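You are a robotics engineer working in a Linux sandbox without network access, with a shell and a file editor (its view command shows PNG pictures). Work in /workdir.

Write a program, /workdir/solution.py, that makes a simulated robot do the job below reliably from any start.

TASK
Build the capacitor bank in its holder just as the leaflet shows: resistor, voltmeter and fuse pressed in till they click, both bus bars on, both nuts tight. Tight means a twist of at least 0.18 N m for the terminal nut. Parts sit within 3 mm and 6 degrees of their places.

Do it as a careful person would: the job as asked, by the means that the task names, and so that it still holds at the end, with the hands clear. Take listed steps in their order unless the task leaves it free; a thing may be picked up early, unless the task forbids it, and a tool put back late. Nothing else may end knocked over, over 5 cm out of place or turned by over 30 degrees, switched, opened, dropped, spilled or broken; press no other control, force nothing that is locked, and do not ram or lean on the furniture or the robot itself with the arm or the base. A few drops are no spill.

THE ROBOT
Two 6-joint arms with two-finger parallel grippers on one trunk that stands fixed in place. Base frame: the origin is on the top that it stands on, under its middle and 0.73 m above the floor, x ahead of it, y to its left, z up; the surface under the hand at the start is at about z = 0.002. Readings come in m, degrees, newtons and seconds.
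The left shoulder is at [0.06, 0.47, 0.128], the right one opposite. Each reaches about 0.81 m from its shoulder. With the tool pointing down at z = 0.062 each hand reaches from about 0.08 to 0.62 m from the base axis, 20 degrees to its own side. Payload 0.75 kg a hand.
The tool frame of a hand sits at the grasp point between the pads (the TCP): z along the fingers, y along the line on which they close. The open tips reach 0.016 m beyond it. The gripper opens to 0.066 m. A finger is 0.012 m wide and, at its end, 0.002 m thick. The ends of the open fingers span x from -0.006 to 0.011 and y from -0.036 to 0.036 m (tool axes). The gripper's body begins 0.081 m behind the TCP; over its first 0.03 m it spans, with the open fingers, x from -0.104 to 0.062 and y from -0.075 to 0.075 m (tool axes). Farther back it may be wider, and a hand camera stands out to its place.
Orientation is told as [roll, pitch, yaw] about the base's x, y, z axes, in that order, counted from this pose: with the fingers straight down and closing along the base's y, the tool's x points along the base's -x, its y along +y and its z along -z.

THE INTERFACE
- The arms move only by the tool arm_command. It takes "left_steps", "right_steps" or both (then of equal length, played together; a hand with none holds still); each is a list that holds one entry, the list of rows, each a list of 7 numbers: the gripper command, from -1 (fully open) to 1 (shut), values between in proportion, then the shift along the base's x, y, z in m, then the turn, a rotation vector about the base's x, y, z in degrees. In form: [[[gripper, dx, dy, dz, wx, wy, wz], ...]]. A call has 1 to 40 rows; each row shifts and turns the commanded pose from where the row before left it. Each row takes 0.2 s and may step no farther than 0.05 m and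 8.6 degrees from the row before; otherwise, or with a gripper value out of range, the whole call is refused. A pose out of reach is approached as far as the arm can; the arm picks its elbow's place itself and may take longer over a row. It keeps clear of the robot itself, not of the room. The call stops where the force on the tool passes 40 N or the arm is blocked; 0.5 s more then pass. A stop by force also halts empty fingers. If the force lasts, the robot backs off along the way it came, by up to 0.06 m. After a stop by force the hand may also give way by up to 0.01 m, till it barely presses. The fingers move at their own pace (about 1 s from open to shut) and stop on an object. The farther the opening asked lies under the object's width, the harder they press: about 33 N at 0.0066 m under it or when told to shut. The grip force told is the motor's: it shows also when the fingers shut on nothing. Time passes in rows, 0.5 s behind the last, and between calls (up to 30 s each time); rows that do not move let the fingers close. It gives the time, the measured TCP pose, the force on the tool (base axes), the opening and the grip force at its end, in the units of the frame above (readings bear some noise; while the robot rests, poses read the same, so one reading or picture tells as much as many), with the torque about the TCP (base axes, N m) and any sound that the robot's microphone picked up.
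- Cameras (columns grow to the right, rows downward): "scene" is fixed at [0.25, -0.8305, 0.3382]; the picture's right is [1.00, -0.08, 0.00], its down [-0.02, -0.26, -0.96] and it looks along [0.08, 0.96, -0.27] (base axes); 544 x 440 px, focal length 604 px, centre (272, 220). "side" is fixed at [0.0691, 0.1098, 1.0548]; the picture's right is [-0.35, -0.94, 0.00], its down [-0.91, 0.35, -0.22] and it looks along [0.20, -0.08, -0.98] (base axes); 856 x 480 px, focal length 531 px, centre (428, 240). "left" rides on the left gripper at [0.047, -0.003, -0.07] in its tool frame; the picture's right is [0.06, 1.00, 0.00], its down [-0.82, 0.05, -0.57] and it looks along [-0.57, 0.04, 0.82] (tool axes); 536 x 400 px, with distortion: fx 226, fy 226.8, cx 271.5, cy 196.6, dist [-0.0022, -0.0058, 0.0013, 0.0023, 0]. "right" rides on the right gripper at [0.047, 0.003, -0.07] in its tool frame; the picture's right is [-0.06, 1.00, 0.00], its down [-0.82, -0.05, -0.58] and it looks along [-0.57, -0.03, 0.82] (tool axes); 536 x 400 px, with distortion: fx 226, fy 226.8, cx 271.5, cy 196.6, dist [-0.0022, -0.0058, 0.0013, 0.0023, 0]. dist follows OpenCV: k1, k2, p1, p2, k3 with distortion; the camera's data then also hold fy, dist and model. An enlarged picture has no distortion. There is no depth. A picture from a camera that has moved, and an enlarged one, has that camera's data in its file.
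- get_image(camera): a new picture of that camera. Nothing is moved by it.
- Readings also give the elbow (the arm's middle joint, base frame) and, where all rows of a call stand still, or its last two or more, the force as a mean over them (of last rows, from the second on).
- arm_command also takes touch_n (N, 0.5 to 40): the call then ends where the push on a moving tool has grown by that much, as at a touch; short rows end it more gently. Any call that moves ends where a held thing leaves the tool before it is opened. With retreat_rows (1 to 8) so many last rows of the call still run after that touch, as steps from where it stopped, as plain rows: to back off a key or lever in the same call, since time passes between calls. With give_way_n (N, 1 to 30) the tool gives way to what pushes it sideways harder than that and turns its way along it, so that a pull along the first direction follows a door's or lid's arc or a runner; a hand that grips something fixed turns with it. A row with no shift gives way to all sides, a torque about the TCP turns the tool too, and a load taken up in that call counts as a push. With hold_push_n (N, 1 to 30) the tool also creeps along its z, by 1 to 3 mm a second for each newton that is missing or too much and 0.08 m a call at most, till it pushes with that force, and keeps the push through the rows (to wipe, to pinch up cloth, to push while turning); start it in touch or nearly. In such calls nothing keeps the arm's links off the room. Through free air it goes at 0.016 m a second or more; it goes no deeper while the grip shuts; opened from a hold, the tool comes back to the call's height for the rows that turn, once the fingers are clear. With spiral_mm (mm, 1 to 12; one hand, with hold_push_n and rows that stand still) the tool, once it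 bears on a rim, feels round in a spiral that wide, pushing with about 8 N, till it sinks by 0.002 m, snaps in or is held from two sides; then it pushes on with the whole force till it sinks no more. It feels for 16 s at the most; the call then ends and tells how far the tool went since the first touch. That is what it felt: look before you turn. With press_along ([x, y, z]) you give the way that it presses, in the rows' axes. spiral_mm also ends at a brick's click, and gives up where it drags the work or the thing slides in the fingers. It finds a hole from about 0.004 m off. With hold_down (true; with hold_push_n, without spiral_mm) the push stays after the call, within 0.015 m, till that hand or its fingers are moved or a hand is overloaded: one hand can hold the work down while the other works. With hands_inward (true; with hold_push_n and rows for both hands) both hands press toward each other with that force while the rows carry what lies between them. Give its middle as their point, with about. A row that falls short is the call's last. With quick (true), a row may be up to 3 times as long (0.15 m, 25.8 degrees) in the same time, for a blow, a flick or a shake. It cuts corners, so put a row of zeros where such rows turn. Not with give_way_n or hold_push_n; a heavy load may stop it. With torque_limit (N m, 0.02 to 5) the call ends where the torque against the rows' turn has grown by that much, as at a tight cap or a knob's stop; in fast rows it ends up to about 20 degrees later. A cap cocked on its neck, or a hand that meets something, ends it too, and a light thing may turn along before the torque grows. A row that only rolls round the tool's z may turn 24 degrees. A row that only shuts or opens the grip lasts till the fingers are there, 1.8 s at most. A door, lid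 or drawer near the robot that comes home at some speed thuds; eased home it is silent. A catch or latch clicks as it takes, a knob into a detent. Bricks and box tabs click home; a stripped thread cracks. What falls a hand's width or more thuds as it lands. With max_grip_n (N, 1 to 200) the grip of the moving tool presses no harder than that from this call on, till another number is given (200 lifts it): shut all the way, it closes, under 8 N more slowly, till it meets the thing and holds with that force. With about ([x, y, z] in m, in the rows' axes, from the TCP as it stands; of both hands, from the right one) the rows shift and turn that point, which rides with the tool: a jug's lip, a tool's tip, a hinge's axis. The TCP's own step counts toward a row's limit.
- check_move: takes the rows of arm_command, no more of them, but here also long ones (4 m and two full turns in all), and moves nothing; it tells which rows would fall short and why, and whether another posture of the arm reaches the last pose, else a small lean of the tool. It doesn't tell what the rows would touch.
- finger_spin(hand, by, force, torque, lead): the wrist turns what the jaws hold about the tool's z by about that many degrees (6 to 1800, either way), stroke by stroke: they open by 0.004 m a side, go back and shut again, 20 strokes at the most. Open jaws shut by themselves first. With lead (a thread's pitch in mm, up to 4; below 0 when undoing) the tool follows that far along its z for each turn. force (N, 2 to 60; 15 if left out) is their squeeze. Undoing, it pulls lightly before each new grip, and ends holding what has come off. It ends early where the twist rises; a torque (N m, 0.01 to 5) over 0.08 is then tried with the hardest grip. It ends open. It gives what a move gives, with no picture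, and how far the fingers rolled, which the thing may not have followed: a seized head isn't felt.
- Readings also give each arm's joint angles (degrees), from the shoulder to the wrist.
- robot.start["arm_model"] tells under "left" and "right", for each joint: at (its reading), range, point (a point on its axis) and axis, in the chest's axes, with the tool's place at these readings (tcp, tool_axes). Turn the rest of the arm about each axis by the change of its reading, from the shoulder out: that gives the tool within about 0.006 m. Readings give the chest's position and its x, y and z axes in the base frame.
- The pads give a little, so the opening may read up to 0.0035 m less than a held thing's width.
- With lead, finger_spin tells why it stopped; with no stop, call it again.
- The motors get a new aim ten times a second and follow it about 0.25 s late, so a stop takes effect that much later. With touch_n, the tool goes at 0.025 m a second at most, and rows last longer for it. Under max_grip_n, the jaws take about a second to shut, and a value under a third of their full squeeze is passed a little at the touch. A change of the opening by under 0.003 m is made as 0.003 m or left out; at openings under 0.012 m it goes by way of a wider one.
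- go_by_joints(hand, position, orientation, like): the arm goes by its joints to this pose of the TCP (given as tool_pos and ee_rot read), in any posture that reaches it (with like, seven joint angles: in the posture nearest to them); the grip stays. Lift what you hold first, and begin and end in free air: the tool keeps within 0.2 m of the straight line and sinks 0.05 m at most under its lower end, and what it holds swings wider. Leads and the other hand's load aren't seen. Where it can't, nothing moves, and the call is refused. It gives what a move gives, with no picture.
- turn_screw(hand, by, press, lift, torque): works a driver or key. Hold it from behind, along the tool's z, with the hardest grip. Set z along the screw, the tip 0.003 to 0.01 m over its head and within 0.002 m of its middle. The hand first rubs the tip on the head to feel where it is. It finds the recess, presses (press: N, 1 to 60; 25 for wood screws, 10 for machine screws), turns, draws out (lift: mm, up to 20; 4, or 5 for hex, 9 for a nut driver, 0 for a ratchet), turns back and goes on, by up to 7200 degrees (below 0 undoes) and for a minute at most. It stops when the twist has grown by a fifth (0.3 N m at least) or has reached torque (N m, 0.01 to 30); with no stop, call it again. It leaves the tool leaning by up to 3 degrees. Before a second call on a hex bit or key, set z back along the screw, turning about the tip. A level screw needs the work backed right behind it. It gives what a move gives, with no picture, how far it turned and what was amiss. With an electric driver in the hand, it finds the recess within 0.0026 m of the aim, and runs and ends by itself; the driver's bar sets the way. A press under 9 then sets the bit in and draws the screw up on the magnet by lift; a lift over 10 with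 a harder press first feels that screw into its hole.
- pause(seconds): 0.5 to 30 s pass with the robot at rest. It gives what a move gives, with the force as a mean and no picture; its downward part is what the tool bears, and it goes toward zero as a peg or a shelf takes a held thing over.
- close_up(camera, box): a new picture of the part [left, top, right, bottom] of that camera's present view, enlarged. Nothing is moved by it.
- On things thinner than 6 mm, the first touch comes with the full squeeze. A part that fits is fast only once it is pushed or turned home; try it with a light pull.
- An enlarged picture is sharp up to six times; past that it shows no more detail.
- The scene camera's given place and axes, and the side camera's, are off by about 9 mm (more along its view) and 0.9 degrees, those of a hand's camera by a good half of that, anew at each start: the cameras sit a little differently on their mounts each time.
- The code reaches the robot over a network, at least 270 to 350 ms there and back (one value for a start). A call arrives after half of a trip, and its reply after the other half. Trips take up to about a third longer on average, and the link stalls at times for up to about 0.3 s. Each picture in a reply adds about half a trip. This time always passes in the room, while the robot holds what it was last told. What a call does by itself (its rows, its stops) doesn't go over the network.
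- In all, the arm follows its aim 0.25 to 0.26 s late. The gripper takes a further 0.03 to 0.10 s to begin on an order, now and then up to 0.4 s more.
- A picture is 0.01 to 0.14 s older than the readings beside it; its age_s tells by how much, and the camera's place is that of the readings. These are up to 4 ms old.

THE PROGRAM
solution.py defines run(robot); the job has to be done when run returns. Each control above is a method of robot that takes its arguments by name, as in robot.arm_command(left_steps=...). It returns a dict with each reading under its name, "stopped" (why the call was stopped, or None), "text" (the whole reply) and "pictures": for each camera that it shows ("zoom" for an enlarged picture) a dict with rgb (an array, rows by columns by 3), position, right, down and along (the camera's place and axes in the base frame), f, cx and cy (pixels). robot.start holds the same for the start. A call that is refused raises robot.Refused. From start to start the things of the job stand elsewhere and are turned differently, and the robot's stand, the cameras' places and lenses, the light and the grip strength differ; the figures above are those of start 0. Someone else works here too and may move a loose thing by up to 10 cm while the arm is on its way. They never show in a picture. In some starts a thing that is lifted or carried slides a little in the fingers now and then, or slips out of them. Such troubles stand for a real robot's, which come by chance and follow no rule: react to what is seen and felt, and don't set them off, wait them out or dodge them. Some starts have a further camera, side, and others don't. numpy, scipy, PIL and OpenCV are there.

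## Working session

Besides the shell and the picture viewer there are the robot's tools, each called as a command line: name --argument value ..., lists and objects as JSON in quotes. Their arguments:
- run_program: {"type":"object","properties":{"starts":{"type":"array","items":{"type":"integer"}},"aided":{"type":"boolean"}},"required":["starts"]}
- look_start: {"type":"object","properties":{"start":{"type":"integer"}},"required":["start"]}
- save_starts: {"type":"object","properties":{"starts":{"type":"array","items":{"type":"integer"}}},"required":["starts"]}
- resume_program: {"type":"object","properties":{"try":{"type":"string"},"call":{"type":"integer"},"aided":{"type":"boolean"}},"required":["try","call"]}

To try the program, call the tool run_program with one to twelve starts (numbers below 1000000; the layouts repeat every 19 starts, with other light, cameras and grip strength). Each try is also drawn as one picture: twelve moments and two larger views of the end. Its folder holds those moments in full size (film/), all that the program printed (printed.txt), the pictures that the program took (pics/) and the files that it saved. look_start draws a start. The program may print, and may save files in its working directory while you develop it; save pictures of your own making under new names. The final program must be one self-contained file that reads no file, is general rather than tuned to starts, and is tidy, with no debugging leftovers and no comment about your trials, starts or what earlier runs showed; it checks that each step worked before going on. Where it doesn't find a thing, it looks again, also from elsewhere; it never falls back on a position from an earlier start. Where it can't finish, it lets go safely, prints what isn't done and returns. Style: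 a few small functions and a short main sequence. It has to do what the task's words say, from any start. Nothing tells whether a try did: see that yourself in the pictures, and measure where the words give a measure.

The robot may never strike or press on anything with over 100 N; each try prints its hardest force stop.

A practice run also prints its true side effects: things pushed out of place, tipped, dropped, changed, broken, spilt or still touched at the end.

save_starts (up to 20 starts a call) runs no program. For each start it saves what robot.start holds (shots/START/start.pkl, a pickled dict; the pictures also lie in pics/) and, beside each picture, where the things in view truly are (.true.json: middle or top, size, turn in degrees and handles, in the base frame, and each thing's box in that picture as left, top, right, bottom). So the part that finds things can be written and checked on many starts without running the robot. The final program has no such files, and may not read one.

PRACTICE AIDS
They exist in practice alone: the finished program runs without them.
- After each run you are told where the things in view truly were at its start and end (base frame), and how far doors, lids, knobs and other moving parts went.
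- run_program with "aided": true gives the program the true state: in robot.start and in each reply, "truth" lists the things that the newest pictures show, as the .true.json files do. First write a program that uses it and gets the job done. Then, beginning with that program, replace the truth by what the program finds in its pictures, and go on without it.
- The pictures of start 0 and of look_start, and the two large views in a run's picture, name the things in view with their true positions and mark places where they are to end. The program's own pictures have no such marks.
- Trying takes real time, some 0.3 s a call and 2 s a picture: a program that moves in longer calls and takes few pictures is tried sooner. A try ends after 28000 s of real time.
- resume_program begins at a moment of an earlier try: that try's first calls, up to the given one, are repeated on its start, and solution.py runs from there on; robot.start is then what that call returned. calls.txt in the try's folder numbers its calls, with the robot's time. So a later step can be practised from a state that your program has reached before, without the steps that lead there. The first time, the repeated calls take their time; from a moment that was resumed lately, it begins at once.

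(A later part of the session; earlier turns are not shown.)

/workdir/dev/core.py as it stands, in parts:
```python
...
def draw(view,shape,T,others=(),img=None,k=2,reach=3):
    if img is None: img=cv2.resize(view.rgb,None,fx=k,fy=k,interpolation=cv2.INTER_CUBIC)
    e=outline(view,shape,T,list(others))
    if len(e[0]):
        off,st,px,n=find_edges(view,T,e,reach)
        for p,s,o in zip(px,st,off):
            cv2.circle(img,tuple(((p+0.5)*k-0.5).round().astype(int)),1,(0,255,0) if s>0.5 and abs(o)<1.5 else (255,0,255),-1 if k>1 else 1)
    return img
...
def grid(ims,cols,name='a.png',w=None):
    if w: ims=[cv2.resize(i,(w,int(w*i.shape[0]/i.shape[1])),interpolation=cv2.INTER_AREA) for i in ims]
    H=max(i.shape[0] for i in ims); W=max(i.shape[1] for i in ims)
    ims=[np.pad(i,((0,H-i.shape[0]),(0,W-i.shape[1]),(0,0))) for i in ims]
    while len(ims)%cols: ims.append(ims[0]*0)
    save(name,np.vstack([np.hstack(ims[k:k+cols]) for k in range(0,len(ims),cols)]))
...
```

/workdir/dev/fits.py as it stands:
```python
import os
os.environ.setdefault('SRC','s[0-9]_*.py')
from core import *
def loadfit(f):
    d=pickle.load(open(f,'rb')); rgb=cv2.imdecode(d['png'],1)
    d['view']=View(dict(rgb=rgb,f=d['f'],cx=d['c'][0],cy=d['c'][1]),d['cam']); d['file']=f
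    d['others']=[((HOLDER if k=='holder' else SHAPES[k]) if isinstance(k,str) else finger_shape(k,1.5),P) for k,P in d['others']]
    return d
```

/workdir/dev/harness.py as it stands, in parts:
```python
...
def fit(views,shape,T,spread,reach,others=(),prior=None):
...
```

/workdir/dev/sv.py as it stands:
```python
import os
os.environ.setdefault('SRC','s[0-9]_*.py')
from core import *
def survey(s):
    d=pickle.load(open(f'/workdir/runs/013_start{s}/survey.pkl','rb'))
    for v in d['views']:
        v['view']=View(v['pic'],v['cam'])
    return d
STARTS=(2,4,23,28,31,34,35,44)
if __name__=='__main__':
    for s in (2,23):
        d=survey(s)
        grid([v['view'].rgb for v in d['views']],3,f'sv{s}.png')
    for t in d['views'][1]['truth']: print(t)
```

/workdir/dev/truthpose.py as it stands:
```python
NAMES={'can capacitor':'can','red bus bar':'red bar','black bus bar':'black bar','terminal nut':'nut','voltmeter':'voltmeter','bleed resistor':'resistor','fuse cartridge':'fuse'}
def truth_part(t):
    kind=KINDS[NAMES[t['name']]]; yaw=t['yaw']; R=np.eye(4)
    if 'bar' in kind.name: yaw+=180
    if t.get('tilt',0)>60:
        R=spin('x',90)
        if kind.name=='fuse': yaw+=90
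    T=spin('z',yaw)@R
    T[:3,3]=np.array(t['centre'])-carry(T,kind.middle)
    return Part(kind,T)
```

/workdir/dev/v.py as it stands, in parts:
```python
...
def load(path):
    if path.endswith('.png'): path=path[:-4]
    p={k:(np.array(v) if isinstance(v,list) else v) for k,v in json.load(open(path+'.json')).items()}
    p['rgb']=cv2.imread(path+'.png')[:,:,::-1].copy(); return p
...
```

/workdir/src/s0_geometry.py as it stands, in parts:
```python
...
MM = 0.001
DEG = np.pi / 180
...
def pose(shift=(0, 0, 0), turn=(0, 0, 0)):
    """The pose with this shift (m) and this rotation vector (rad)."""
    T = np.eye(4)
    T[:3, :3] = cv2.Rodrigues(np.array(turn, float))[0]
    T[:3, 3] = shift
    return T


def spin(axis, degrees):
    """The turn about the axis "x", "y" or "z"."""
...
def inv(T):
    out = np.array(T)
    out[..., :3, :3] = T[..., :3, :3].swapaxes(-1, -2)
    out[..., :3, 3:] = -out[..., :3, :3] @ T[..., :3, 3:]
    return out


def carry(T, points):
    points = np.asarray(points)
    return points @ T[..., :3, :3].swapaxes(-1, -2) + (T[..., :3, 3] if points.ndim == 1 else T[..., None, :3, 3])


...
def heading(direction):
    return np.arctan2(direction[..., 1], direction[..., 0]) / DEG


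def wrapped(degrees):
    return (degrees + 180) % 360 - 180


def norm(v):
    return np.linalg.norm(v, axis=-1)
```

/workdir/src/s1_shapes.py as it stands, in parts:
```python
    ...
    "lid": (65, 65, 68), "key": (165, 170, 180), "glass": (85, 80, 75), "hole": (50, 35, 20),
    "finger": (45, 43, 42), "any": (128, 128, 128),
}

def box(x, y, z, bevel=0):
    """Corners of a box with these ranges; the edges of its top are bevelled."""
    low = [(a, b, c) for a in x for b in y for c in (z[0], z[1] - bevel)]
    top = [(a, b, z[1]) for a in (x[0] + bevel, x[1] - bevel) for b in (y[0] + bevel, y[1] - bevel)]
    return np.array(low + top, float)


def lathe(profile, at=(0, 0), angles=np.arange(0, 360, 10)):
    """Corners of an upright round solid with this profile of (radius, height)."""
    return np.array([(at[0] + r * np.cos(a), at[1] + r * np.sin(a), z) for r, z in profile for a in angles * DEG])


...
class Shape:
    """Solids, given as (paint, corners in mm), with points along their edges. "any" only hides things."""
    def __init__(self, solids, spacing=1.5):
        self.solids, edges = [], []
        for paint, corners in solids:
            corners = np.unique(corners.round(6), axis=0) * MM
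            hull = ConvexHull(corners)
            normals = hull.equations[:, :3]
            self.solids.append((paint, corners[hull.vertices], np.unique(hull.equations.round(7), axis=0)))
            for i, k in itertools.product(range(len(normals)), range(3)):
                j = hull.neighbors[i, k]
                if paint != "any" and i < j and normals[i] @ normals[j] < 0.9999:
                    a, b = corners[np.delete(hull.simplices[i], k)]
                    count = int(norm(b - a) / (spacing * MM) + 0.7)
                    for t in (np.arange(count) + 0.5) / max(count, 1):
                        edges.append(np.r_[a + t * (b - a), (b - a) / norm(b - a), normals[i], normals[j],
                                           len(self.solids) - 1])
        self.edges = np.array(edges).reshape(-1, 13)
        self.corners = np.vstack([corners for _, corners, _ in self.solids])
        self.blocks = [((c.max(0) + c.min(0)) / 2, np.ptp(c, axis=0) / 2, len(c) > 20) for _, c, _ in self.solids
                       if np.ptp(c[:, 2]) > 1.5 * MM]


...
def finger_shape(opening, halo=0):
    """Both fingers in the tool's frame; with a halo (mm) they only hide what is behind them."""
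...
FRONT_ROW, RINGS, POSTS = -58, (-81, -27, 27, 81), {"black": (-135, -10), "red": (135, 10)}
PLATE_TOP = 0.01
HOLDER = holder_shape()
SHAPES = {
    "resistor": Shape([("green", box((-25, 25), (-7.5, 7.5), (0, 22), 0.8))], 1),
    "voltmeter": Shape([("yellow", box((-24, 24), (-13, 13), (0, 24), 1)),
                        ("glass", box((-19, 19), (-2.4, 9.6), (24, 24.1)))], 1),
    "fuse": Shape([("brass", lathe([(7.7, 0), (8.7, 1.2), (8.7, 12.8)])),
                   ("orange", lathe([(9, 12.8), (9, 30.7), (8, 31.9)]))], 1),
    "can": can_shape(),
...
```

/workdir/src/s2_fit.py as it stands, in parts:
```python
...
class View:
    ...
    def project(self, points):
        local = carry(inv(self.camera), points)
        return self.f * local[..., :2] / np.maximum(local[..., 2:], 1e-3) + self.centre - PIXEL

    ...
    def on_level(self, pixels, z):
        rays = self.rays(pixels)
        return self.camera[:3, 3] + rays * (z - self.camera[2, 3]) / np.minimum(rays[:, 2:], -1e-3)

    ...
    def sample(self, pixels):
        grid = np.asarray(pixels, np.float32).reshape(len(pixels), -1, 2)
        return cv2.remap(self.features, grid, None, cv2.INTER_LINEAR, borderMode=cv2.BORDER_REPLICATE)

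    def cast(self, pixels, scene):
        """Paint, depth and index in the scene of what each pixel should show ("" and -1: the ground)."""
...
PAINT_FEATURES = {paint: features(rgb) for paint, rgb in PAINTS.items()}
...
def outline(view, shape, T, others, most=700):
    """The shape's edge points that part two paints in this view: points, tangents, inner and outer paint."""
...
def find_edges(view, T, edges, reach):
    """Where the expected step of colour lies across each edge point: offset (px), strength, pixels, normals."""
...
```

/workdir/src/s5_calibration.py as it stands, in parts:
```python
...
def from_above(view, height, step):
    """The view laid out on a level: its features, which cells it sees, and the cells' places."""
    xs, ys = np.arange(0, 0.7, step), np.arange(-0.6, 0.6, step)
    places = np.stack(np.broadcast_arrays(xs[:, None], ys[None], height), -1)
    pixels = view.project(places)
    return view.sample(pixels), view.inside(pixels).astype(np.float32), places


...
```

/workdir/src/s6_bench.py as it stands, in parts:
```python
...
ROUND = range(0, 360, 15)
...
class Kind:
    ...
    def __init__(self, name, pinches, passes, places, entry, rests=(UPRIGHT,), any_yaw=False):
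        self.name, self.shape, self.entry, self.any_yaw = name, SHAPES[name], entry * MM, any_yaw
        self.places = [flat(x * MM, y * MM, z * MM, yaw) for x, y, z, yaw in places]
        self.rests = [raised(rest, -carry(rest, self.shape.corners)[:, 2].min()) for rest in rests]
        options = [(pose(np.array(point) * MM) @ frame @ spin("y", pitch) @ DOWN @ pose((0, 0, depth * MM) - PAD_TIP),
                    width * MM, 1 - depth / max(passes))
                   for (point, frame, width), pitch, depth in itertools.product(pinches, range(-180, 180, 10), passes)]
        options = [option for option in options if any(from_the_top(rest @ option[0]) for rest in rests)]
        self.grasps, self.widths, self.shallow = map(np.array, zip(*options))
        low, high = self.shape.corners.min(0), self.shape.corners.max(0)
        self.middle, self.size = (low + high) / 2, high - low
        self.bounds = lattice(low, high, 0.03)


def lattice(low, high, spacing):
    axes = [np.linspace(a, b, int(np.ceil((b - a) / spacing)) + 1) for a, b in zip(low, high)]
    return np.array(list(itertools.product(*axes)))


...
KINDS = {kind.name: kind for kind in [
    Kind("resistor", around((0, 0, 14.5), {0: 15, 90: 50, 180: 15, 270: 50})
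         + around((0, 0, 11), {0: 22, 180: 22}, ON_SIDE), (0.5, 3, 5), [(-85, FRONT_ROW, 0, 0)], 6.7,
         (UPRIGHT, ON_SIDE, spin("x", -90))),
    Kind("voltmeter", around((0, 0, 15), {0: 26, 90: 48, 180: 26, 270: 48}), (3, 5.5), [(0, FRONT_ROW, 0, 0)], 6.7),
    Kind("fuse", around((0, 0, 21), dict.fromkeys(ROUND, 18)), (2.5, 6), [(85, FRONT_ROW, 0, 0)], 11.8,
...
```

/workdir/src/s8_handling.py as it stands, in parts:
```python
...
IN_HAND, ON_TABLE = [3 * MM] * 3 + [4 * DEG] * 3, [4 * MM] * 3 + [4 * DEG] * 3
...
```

View /workdir/pics/a.png

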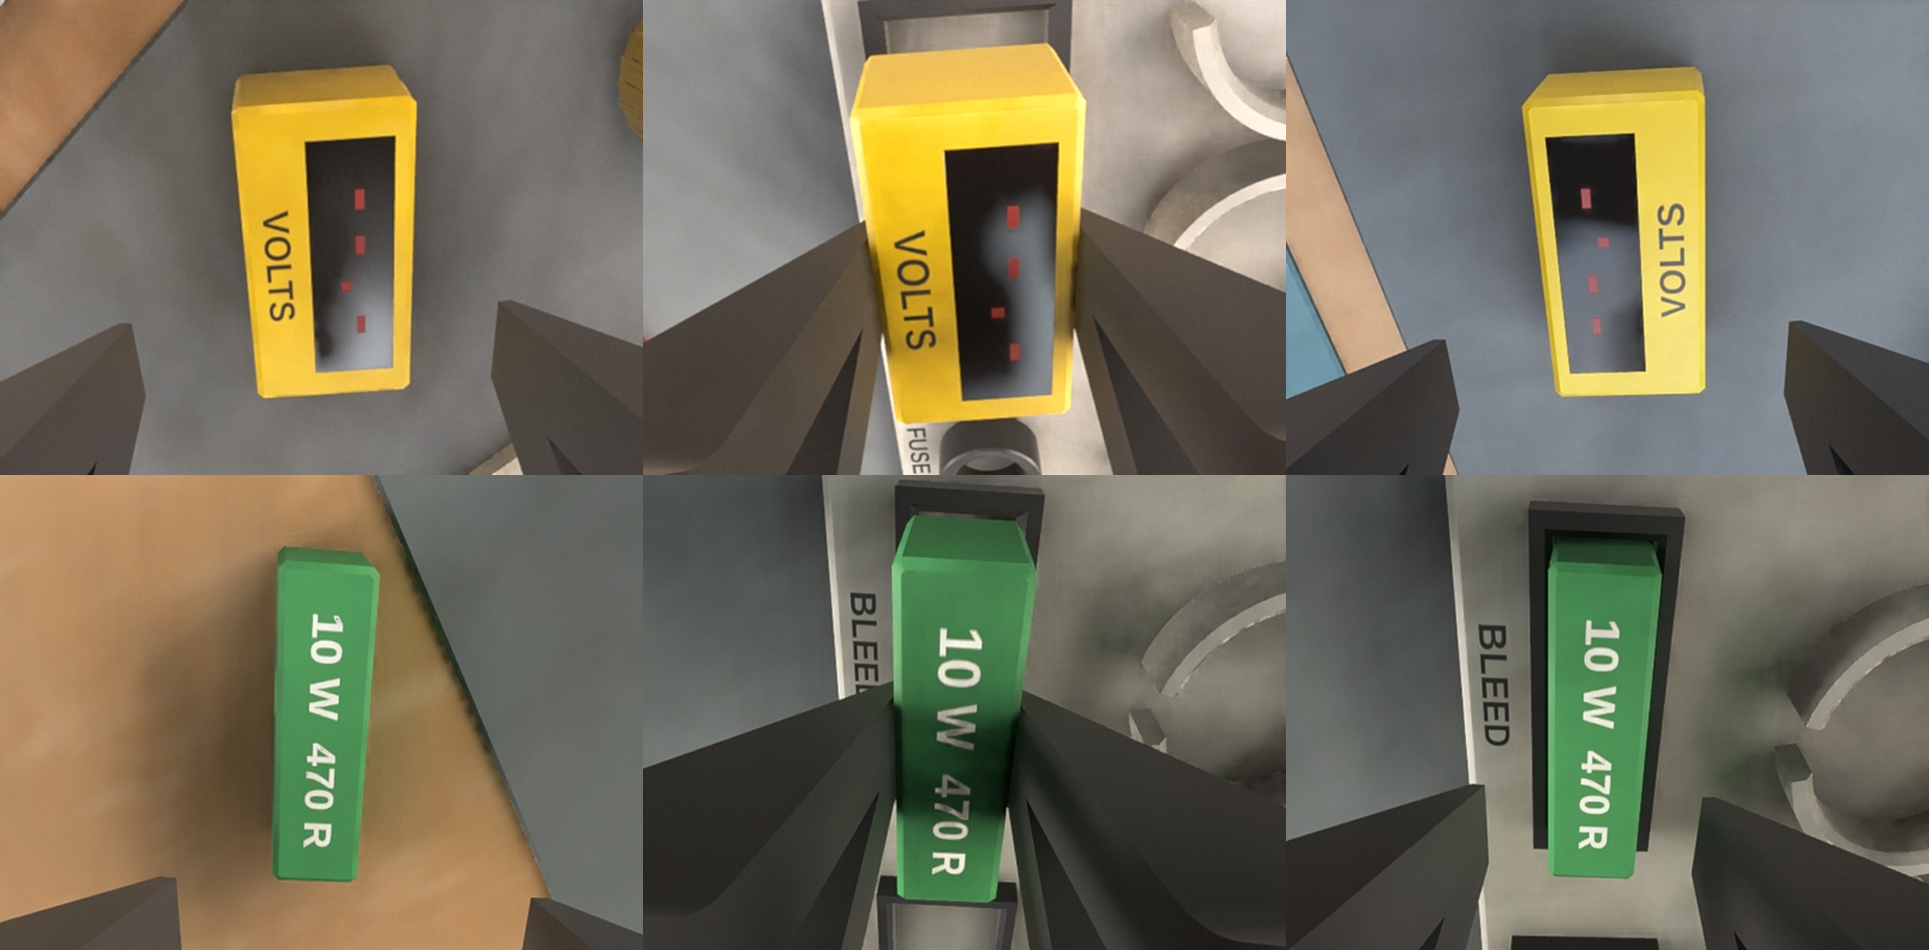

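```bash
cd /workdir && python3 - <<'EOF'
def sub(p,a,b,n=1):
    s=open(p).read(); assert a in s,(p,a); open(p,'w').write(s.replace(a,b))
s=open('src/s1_shapes.py').read()
a=s.index('def box('); b=s.index('def lathe(')
s=s[:a]+'''def box(x, y, z, bevel=0):
    """Corners of a box with these ranges and bevelled edges."""
    corners = np.array(list(itertools.product(x, y, z)), float)
    inward = np.sign(corners.mean(0) - corners) * bevel
    return np.vstack([corners + inward * (1 - keep) for keep in np.eye(3)])


'''+s[b:]
s=s.replace('len(c) > 20','len(c) > 30')
open('src/s1_shapes.py','w').write(s)
EOF
cat > dev/dims.py <<'EOF'
from fits import *
def resid(d,shape,T):
    e=outline(d['view'],shape,T,d['others']); off,st,px,n=find_edges(d['view'],T,e,4)
    sc=d['view'].f/carry(inv(d['view'].camera),T[:3,3])[2]/1000
    return off/sc,st
def tune(name,make,P,files,steps=(0.3,0.15,0.07),rounds=2,fixed=()):
    D=[loadfit(f) for f in files]
    def cost(P,show=False):
        sh=make(P); c=[]
        for d in D:
            T,share,_=fit([d['view']],sh,d['out'],[3*MM]*3+[6*DEG]*3,0.0012,d['others'])
            r,st=resid(d,sh,T); c.append(np.sum(st*np.minimum(abs(r),.3))/st.sum())
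            if show: print(d['file'][14:],d['who'],f'{share:.2f} {c[-1]:.3f}','tilt',np.degrees(np.arccos(abs(T[2,:3]).max())).round(1),'zmin',(carry(T,sh.corners)[:,2].min()*1000).round(1))
        return np.mean(c)
    best=cost(P); print(best)
    for st in steps:
        for _ in range(rounds):
            for k in P:
                if k in fixed: continue
                for sg in (1,-1):
                    Q=dict(P); Q[k]=round(P[k]+sg*st,2); c=cost(Q)
                    if c<best: best,P=c,Q; break
        print(st,round(best,4),P,flush=True)
    cost(P,True); return P
def good(pat,lo=.55):
    out=[]
    for f in sorted(glob.glob('/workdir/runs/'+pat)):
        d=loadfit(f); sh=SHAPES[d['name']]; r,st=resid(d,sh,d['out'])
        if np.mean(st*(abs(r)<.4))>lo: out.append(f)
    return out
if __name__=='__main__':
    if sys.argv[1]=='v':
        tune('v',lambda P:Shape([("yellow",box((-24,24),(-P['w'],P['w']),(0,P['h']),P['b'])),("glass",box((-P['gx'],P['gx']),(P['g0'],P['g1']),(P['h'],P['h']+P['gz'])))],1),dict(w=13,h=24,b=1,gx=19,g0=-2.4,g1=9.6,gz=.35),good('01[57]*/fits/0[45]*volt*.pkl'),rounds=1)
    else:
        tune('r',lambda P:Shape([("green",box((-25,25),(-P['w'],P['w']),(0,P['h']),P['b']))],1),dict(w=7.5,h=22,b=.9),good('017*/fits/*resi*.pkl',.7)[::2],rounds=1)
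EOF
cd dev; (python3 dims.py v > /tmp/a.txt 2>&1 & python3 dims.py r > /tmp/b.txt 2>&1; wait; cat /tmp/a.txt /tmp/b.txt)
```

```text
0.11790457959871456
0.3 0.084 {'w': 13, 'h': 24.3, 'b': 1, 'gx': 18.7, 'g0': -2.7, 'g1': 9.6, 'gz': 0.65}
0.15 0.0757 {'w': 13, 'h': 24.15, 'b': 1.15, 'gx': 18.55, 'g0': -2.7, 'g1': 9.6, 'gz': 0.5}
0.07 0.0682 {'w': 13.07, 'h': 24.22, 'b': 1.22, 'gx': 18.48, 'g0': -2.7, 'g1': 9.67, 'gz': 0.43}
015_start0/fits/044_voltm.pkl look_at 1.00 0.069 tilt 0.2 zmin 0.3
015_start0/fits/046_voltm.pkl look_at 1.00 0.055 tilt 0.3 zmin 0.1
015_start0/fits/052_voltm.pkl in_hand 1.00 0.054 tilt 0.7 zmin 19.3
015_start0/fits/054_voltm.pkl in_hand 0.86 0.098 tilt 2.3 zmin 106.1
015_start0/fits/057_voltm.pkl in_hand 0.86 0.101 tilt 2.5 zmin 31.6
015_start2/fits/044_voltm.pkl look_at 1.00 0.055 tilt 0.3 zmin 1.2
015_start2/fits/046_voltm.pkl look_at 1.00 0.056 tilt 0.4 zmin 0.7
015_start2/fits/052_voltm.pkl in_hand 1.00 0.062 tilt 0.8 zmin 20.3
015_start2/fits/054_voltm.pkl in_hand 0.97 0.062 tilt 1.0 zmin 107.1
015_start2/fits/057_voltm.pkl in_hand 0.97 0.069 tilt 1.1 zmin 26.2
0.044556549316746054
0.3 0.0444 {'w': 7.5, 'h': 22, 'b': 1.2}
0.15 0.042 {'w': 7.65, 'h': 22, 'b': 1.05}
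0.07 0.0413 {'w': 7.65, 'h': 21.93, 'b': 1.12}
017_start0/fits/044_resis.pkl look_at 1.00 0.049 tilt 0.8 zmin 3.1
017_start0/fits/053_resis.pkl in_hand 0.99 0.023 tilt 1.4 zmin 16.3
017_start0/fits/065_resis.pkl look_at 1.00 0.027 tilt 0.5 zmin 1.9
017_start0/fits/070_resis.pkl look_at 1.00 0.027 tilt 0.2 zmin 2.0
017_start0/fits/079_resis.pkl in_hand 0.82 0.064 tilt 4.8 zmin 108.4
017_start2/fits/046_resis.pkl look_at 1.00 0.041 tilt 2.2 zmin 1.7
017_start2/fits/055_resis.pkl in_hand 1.00 0.031 tilt 2.1 zmin 107.4
017_start2/fits/069_resis.pkl look_at 1.00 0.023 tilt 2.7 zmin -0.7
017_start2/fits/078_resis.pkl in_hand 1.00 0.021 tilt 2.4 zmin 17.1
017_start2/fits/091_resis.pkl look_at 0.91 0.046 tilt 1.6 zmin -1.1
017_start7/fits/046_resis.pkl look_at 0.84 0.068 tilt 4.3 zmin 3.2
017_start7/fits/055_resis.pkl in_hand 0.98 0.045 tilt 1.8 zmin 20.3
017_start7/fits/068_resis.pkl look_at 0.99 0.050 tilt 0.6 zmin -0.6
017_start7/fits/079_resis.pkl in_hand 1.00 0.021 tilt 1.1 zmin 19.6
017_start7/fits/092_resis.pkl look_at 1.00 0.029 tilt 1.4 zmin -0.1
017_start7/fits/097_resis.pkl look_at 0.99 0.055 tilt 1.0 zmin 0.8
017_start7/fits/109_resis.pkl in_hand 0.96 0.081 tilt 1.1 zmin 30.5
```

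```bash
cd /workdir && python3 - <<'EOF'
def sub(p,a,b,n=1):
    s=open(p).read(); assert a in s,(p,a); open(p,'w').write(s.replace(a,b))
sub('src/s1_shapes.py','''Shape([("green", box((-25, 25), (-7.5, 7.5), (0, 22), 0.8))], 1),''','''Shape([("green", box((-25, 25), (-7.6, 7.6), (0, 22), 1.15))]
                      + [("any", box(word, (-2.2, 2.2), (22, 22.05))) for word in LETTERING], 1),''')
sub('src/s1_shapes.py','''box((-24, 24), (-13, 13), (0, 24), 1)),''','''box((-24, 24), (-13.05, 13.05), (0, 24.15), 1.2)),''')
sub('src/s1_shapes.py','''box((-19, 19), (-2.4, 9.6), (24, 24.1))''','''box((-18.5, 18.5), (-2.7, 9.65), (24, 24.6))''')
sub('src/s1_shapes.py','''PLATE_TOP = 0.01
''','''PLATE_TOP = 0.01
LETTERING = ((-18.5, -11.5), (-9, -3), (1.2, 12.2), (14.6, 18.3))
''')
sub('src/s1_shapes.py','"any": (128, 128, 128)','"any": (175, 185, 180)')
EOF
git init -q . 2>/dev/null; printf 'runs\nshots\npics\n*.pkl\n__pycache__\n' > .gitignore; git add -A >/dev/null; git -c user.name=a -c user.email=a@b commit -qm wip; 
git mv src/s8_handling.py src/s9_handling.py
cat > src/s8_finder.py <<'EOF'


# ---------------------------------------------------------------- finding the parts

def evidence(colours, paint):
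    """How much each colour looks like this paint."""
    if paint == "black":
        return -colours[..., 2] - 0.5 * norm(colours[..., :2])
    a, b = PAINT_FEATURES[paint][:2] / norm(PAINT_FEATURES[paint][:2])
    return colours[..., :2] @ (a, b) - 1.5 * np.abs(colours[..., :2] @ (-b, a))


def uncovered(view, scene):
    """Which pixels show none of the known things, the holder's plate and rings apart."""
    mask = np.ones(view.rgb.shape[:2], np.uint8)
    for shape, T in scene:
        for paint, corners, _ in shape.solids:
            if paint not in ("plate", "wall", "rim"):
                cv2.fillConvexPoly(mask, cv2.convexHull(view.project(carry(T, corners)).astype(np.int32)), 0)
    return cv2.erode(mask, np.ones((5, 5), np.uint8))


def spots(view, kind, scene, most=4):
    """Where on the table patches of the part's paint and size stand out: (point, yaws to try)."""
    step = 2 * MM
    colours, seen, places = from_above(view, kind.level, step)
    seen *= cv2.remap(uncovered(view, scene), view.project(places).astype(np.float32), None, cv2.INTER_NEAREST)
    length, width = kind.size[:2] / step
    like = np.where(seen > 0, evidence(colours, kind.paint), 1).astype(np.float32)
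    like = cv2.morphologyEx(like, cv2.MORPH_TOPHAT, np.ones((int(width) + 12,) * 2, np.uint8)).clip(0, 0.15) * seen
    best, turns = np.zeros_like(like), np.zeros_like(like)
    cells = np.stack(np.meshgrid(*[np.arange(-int(length / 2) - 4, int(length / 2) + 5)] * 2, 0, indexing="ij"), -1)
    for yaw in range(0, 180, 3) if kind.is_long else [0]:
        x, y, _ = np.abs(np.moveaxis(carry(spin("z", -yaw), cells[:, :, 0]), -1, 0))
        core = (x < length / 2) & (y < width / 2) if kind.is_long else np.hypot(x, y) < (length + width) / 4
        flank = cv2.dilate(core.astype(np.uint8), np.ones((7, 7), np.uint8)) > core
        match = cv2.filter2D(like, -1, core / core.sum() - 0.5 * flank / flank.sum(), borderType=cv2.BORDER_CONSTANT)
        best, turns = np.maximum(best, match), np.where(match > best, yaw, turns)
    best[(places[..., 0] > 0.62) | (places[..., 0] < 0.03)] = 0
    for _ in range(most):
        cell = np.unravel_index(best.argmax(), best.shape)
        if best[cell] > 0.02:
            yield places[cell], turns[cell] + np.array([0, 180]) if kind.is_long else np.array(ROUND), best[cell]
        best[norm(places - places[cell]) < 0.012 + kind.size[0] / 2] = 0


def likest(view, kind, guesses, scene, reach):
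    """Of these poses, each shifted by up to reach (m), the one that explains the colours best, and its correlation."""
    corners = [view.project(carry(T, kind.shape.corners)) for T in guesses]
    middle = carry(guesses[0], kind.middle)
    per_mm = view.f * MM / carry(inv(view.camera), middle)[2]
    cell = max(1, per_mm * (1.5 if kind.is_long or kind.name == "can" else 0.7))
    low = np.min(corners, (0, 1)) - 7 * per_mm
    mask = np.zeros((((np.max(corners, (0, 1)) + 7 * per_mm - low) / cell).astype(int) + 1)[::-1], np.uint8)
    cv2.fillConvexPoly(mask, cv2.convexHull(((np.vstack(corners) - low) / cell).astype(np.int32)), 1)
    mask = cv2.dilate(mask, np.ones((int(10 * per_mm / cell) | 1,) * 2, np.uint8))
    pixels = np.argwhere(mask)[:, ::-1] * cell + low
    inside = view.inside(pixels)
    free = uncovered(view, scene)[tuple(pixels[inside].astype(int).T[::-1])] > 0
    if free.sum() < 0.5 * len(pixels):
        return guesses[0], 0.0
    pixels = pixels[inside][free]
    steps = np.arange(-round(reach / MM * per_mm / cell), round(reach / MM * per_mm / cell) + 1) * cell
    shifts = np.array(list(itertools.product(steps, steps)))
    seen = view.sample(pixels + shifts[:, None])
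    paints = np.array([view.cast(pixels, [(kind.shape, T)])[0] for T in guesses])
    drawn = np.tile(np.median(seen[len(shifts) // 2][(paints == "").mean(0) > 0.5], 0), paints.shape + (1,))
    for paint in {solid[0] for solid in kind.shape.solids}:
        drawn[paints == paint] = PAINT_FEATURES[paint]
    seen, drawn = ((a - a.mean(1, keepdims=True)).reshape(len(a), -1) for a in (seen, drawn))
    match = (drawn @ seen.T) / (norm(drawn)[:, None] * norm(seen) + 1e-9)
    guess, shift = np.unravel_index(match.argmax(), match.shape)
    moved = view.on_level(view.project(middle) + shifts[shift], middle[2])[0]
    return pose(moved - middle) @ guesses[guess], match.max()


def resting(kind, point, yaws, rests):
    """The poses of a part that rests on the table with its middle over this point."""
    poses = np.array([spin("z", yaw) @ rest for rest in rests
                      for yaw in (yaws[:1] if kind.any_yaw and abs(rest[2, 2]) > 0.9 else yaws)])
    poses[:, :3, 3] += np.c_[point[:2] - carry(poses, kind.middle)[:, :2], np.full(len(poses), MM)]
    return poses
EOF
python3 - <<'EOF'
def sub(p,a,b,n=1):
    s=open(p).read(); assert a in s,(p,a); open(p,'w').write(s.replace(a,b))
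sub('/workdir/src/s6_bench.py','''        self.bounds = lattice(low, high, 0.03)
''','''        self.bounds = lattice(low, high, 0.03)
        self.paint, self.is_long = self.shape.solids[0][0], self.size[0] > 0.1
        self.level = 0.004 if self.is_long else carry(self.rests[-1], self.middle)[2] + 0.003
''')
sub('/workdir/src/s1_shapes.py','''Shape([("brass", lathe([(7.7, 0), (8.7, 1.2), (8.7, 12.8)])),
                   ("orange", lathe([(9, 12.8), (9, 30.7), (8, 31.9)]))], 1),''','''Shape([("orange", lathe([(9, 12.8), (9, 30.7), (8, 31.9)])),
                   ("brass", lathe([(7.7, 0), (8.7, 1.2), (8.7, 12.8)]))], 1),''')
EOF
cat > dev/f1.py <<'EOF'
from sv import *
import time
exec(open('truthpose.py').read())
for s in map(int,sys.argv[1:]):
    d=survey(s); H=d['holder']; rec=[]; t0=time.time()
    truth={tuple(t['centre']):t for v in d['views'] for t in v['truth'] if t['name'] in NAMES}
    for i,v in enumerate(d['views']):
        view=v['view']; scene=[(HOLDER,H),(finger_shape(v['opening']/MM,1.5),v['tool'])]
        for kind in KINDS.values():
            for p,yaws,score in spots(view,kind,scene,5):
                T,ncc=likest(view,kind,resting(kind,p,yaws,kind.rests[:2]),scene,0.012 if kind.name=='can' or kind.is_long else 0.008)
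                T2,share,_=fit([view],kind.shape,T,ON_TABLE,0.004,scene)
                m=carry(T2,kind.middle); ts=[(norm(np.array(c[:2])-m[:2]),c) for c,t in truth.items() if NAMES[t['name']]==kind.name]
                dist,c=min(ts) if ts else (1,None); ang=np.nan
                if dist<.025:
                    Tt=truth_part(truth[c]).pose; ax=2 if kind.name=='fuse' else 0
                    ang=wrapped(heading(T2[:,ax])-heading(Tt[:,ax]))
                rec.append(dict(s=s,i=i,kind=kind.name,score=score,ncc=ncc,share=share,dist=dist,c=c,ang=ang,T=T2,px=view.project(m)))
    pickle.dump((rec,truth),open(f'/tmp/f1_{s}.pkl','wb')); print(s,len(rec),round(time.time()-t0))
EOF
cat > dev/f2.py <<'EOF'
from sv import *
exec(open('truthpose.py').read())
R=[];TR={}
for s in STARTS:
    r,t=pickle.load(open(f'/tmp/f1_{s}.pkl','rb')); R+=r; TR[s]=t
for k in KINDS:
    print(k); L=[]
    for s in STARTS:
        for c,t in TR[s].items():
            if NAMES[t['name']]==k:
                m=[r for r in R if r['s']==s and r['c']==c and r['dist']<.025 and r['kind']==k]
                b=max(m,key=lambda r:r['ncc']+r['share']) if m else None
                L.append(f"{s}:{len(m)}x {b['score']:.2f}/{b['ncc']:.2f}/{b['share']:.2f}/{b['ang']:.0f}" if b else f'{s}:MISS{c}')
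    print('   ',' | '.join(L))
    F=sorted([r for r in R if r['kind']==k and r['dist']>=.025],key=lambda r:-r['ncc']-r['share'])
    print('   false',len(F),' | '.join(f"{r['s']}.{r['i']} {r['score']:.2f}/{r['ncc']:.2f}/{r['share']:.2f} ({r['T'][0,3]:.2f},{r['T'][1,3]:.2f})" for r in F[:6]))
EOF
cd dev; export OMP_NUM_THREADS=1 OPENBLAS_NUM_THREADS=1; (python3 f1.py 2 4 23 28 & python3 f1.py 31 34 35 44; wait); python3 f2.py
```

```text
31 210 18
34 208 19
35 209 18
44 206 19
2 210 18
4 209 19
23 209 18
28 210 19
resistor
    2:5x 0.11/0.87/1.00/-0 | 4:3x 0.11/0.84/1.00/-2 | 23:2x 0.10/0.86/1.00/178 | 28:4x 0.11/0.86/1.00/-180 | 31:3x 0.11/0.77/1.00/0 | 34:1x 0.11/0.82/1.00/1 | 35:2x 0.12/0.84/1.00/3 | 44:4x 0.10/0.83/1.00/-179
   false 216 44.4 0.12/0.52/0.61 (0.34,-0.48) | 28.4 0.12/0.55/0.39 (0.32,-0.49) | 31.4 0.12/0.52/0.40 (0.26,-0.38) | 34.4 0.12/0.43/0.47 (0.27,-0.48) | 23.4 0.11/0.39/0.49 (0.23,-0.42) | 4.4 0.10/0.34/0.54 (0.23,-0.42)
voltmeter
    2:4x 0.11/0.77/0.90/-2 | 4:2x 0.11/0.71/0.89/3 | 23:3x 0.11/0.69/0.89/3 | 28:3x 0.10/0.59/0.89/-2 | 31:4x 0.11/0.77/0.98/4 | 34:7x 0.10/0.63/0.94/-0 | 35:3x 0.10/0.69/0.97/1 | 44:2x 0.11/0.67/0.49/-176
   false 212 4.0 0.10/0.66/0.65 (0.49,0.34) | 23.0 0.11/0.65/0.64 (0.50,0.35) | 2.1 0.09/0.66/0.62 (0.43,-0.15) | 31.3 0.12/0.62/0.64 (0.39,-0.39) | 23.1 0.09/0.65/0.61 (0.47,0.35) | 28.1 0.09/0.56/0.68 (0.46,0.56)
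fuse
    2:3x 0.12/0.84/1.00/2 | 4:3x 0.11/0.85/0.99/1 | 23:2x 0.11/0.81/1.00/2 | 28:3x 0.11/0.76/0.91/2 | 31:2x 0.11/0.89/0.99/3 | 34:1x 0.11/0.71/0.77/-2 | 35:4x 0.12/0.85/1.00/0 | 44:3x 0.11/0.87/0.89/-4
   false 219 35.4 0.13/0.80/0.95 (0.27,-0.31) | 31.4 0.13/0.78/0.93 (0.26,-0.32) | 35.4 0.11/0.86/0.81 (0.34,-0.31) | 44.4 0.12/0.75/0.91 (0.20,-0.22) | 28.2 0.10/0.63/1.00 (0.43,0.14) | 31.4 0.11/0.85/0.77 (0.32,-0.31)
can
    2:2x 0.11/0.56/0.65/-128 | 2:1x 0.12/0.47/0.17/164 | 2:5x 0.10/0.74/0.98/88 | 2:MISS(0.355, 0.266, 0.037) | 4:2x 0.10/0.79/0.81/-1 | 4:1x 0.11/0.63/0.80/-105 | 4:3x 0.10/0.43/0.91/-56 | 4:2x 0.10/0.62/0.68/6 | 23:2x 0.11/0.82/0.89/-1 | 23:1x 0.11/0.59/0.78/-105 | 23:4x 0.10/0.42/0.95/-71 | 23:1x 0.10/0.59/0.72/6 | 28:1x 0.11/0.55/0.26/-122 | 28:1x 0.10/0.62/0.81/4 | 28:1x 0.11/0.71/0.71/-132 | 28:2x 0.11/0.77/1.00/10 | 31:3x 0.11/0.76/0.97/10 | 31:3x 0.11/0.71/0.86/-12 | 31:1x 0.11/0.67/0.70/-4 | 31:1x 0.11/0.65/0.78/-32 | 34:2x 0.10/0.61/0.65/3 | 34:2x 0.11/0.63/0.81/-91 | 34:3x 0.10/0.79/0.97/-46 | 34:3x 0.10/0.80/0.93/6 | 35:1x 0.10/0.64/0.57/0 | 35:1x 0.11/0.64/0.25/110 | 35:2x 0.11/0.64/0.74/-5 | 35:1x 0.11/0.62/0.53/150 | 44:4x 0.10/0.78/0.91/1 | 44:2x 0.10/0.70/0.92/6 | 44:1x 0.08/0.60/0.55/-5 | 44:MISS(0.13, 0.197, 0.035)
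   false 181 28.0 0.11/0.63/0.32 (0.42,0.15) | 35.3 0.10/0.54/0.37 (0.36,-0.35) | 4.4 0.10/0.44/0.36 (0.24,-0.49) | 44.5 0.11/0.29/0.45 (0.50,-0.39) | 4.3 0.10/0.39/0.33 (0.23,-0.58) | 4.5 0.10/0.40/0.30 (0.49,-0.41)
black bar
    2:1x 0.07/0.60/0.90/-0 | 4:1x 0.10/0.73/0.96/-0 | 23:1x 0.10/0.71/0.77/0 | 28:2x 0.09/0.66/1.00/1 | 31:1x 0.11/0.72/1.00/0 | 34:1x 0.06/0.59/0.89/-1 | 35:3x 0.06/0.60/0.95/-179 | 44:MISS(0.119, 0.097, 0.015)
   false 229 34.1 0.07/0.56/0.61 (0.28,0.33) | 2.4 0.03/0.53/0.57 (0.24,0.11) | 44.3 0.09/0.50/0.59 (0.17,0.11) | 44.0 0.08/0.42/0.57 (0.17,0.11) | 23.5 0.03/0.25/0.71 (0.62,-0.06) | 28.5 0.04/0.27/0.67 (0.50,0.17)
red bar
    2:2x 0.11/0.74/1.00/-0 | 4:1x 0.12/0.79/1.00/0 | 23:1x 0.11/0.69/1.00/-180 | 28:3x 0.09/0.79/0.96/0 | 31:1x 0.11/0.69/0.97/-0 | 34:1x 0.11/0.65/0.90/0 | 35:1x 0.12/0.82/0.98/1 | 44:1x 0.12/0.63/0.80/1
   false 221 31.4 0.08/0.68/0.79 (0.22,-0.18) | 31.0 0.09/0.62/0.75 (0.20,-0.09) | 35.0 0.10/0.60/0.69 (0.09,-0.04) | 4.1 0.03/0.50/0.75 (0.39,0.45) | 34.2 0.03/0.61/0.63 (0.52,-0.13) | 2.5 0.05/0.69/0.54 (0.41,-0.32)
nut
    2:1x 0.07/0.66/1.00/119 | 2:3x 0.12/0.77/0.97/-155 | 4:1x 0.10/0.47/0.88/-178 | 4:1x 0.13/0.85/1.00/86 | 23:1x 0.12/0.84/1.00/-178 | 23:1x 0.13/0.83/1.00/86 | 28:1x 0.11/0.78/0.91/167 | 28:2x 0.12/0.80/0.94/34 | 31:3x 0.13/0.85/0.97/-8 | 31:2x 0.13/0.87/0.99/46 | 34:1x 0.11/0.66/1.00/43 | 34:2x 0.13/0.88/1.00/15 | 35:2x 0.11/0.79/0.87/32 | 35:2x 0.11/0.73/0.79/-65 | 44:2x 0.12/0.77/0.99/93 | 44:1x 0.12/0.78/0.94/166
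   false 214 2.0 0.10/0.59/0.80 (0.63,0.01) | 23.3 0.11/0.58/0.78 (0.46,-0.46) | 35.0 0.10/0.62/0.73 (0.23,0.40) | 31.0 0.11/0.55/0.79 (0.62,0.08) | 31.3 0.12/0.68/0.65 (0.32,-0.32) | 28.3 0.10/0.61/0.72 (0.47,-0.07)bash: git: command not found
bash: git: command not found
bash: git: command not found
```

```bash
cd /workdir && rm -f .gitignore && mv src/s8_handling.py src/s9_handling.py && cd dev && cat > x.py <<'EOF'
from sv import *
ims=[]
for s,idx in((2,(0,1,2)),(44,(0,3,1))):
    d=survey(s); r,t=pickle.load(open(f'/tmp/f1_{s}.pkl','rb'))
    for i in idx:
        v=d['views'][i]['view']; im=v.rgb.copy()
        for q in r:
            if q['i']==i and q['kind'] in('can','black bar') and q['ncc']>.3:
                im=draw(v,SHAPES[q['kind']],q['T'],img=im,k=1); cv2.putText(im,f"{q['ncc']:.2f} {q['share']:.2f}",tuple(q['px'].astype(int).tolist()),0,.4,(0,0,0),1)
        ims.append(im)
grid(ims,3,w=640)
EOF
python3 x.py
```

```text
(no output)
```

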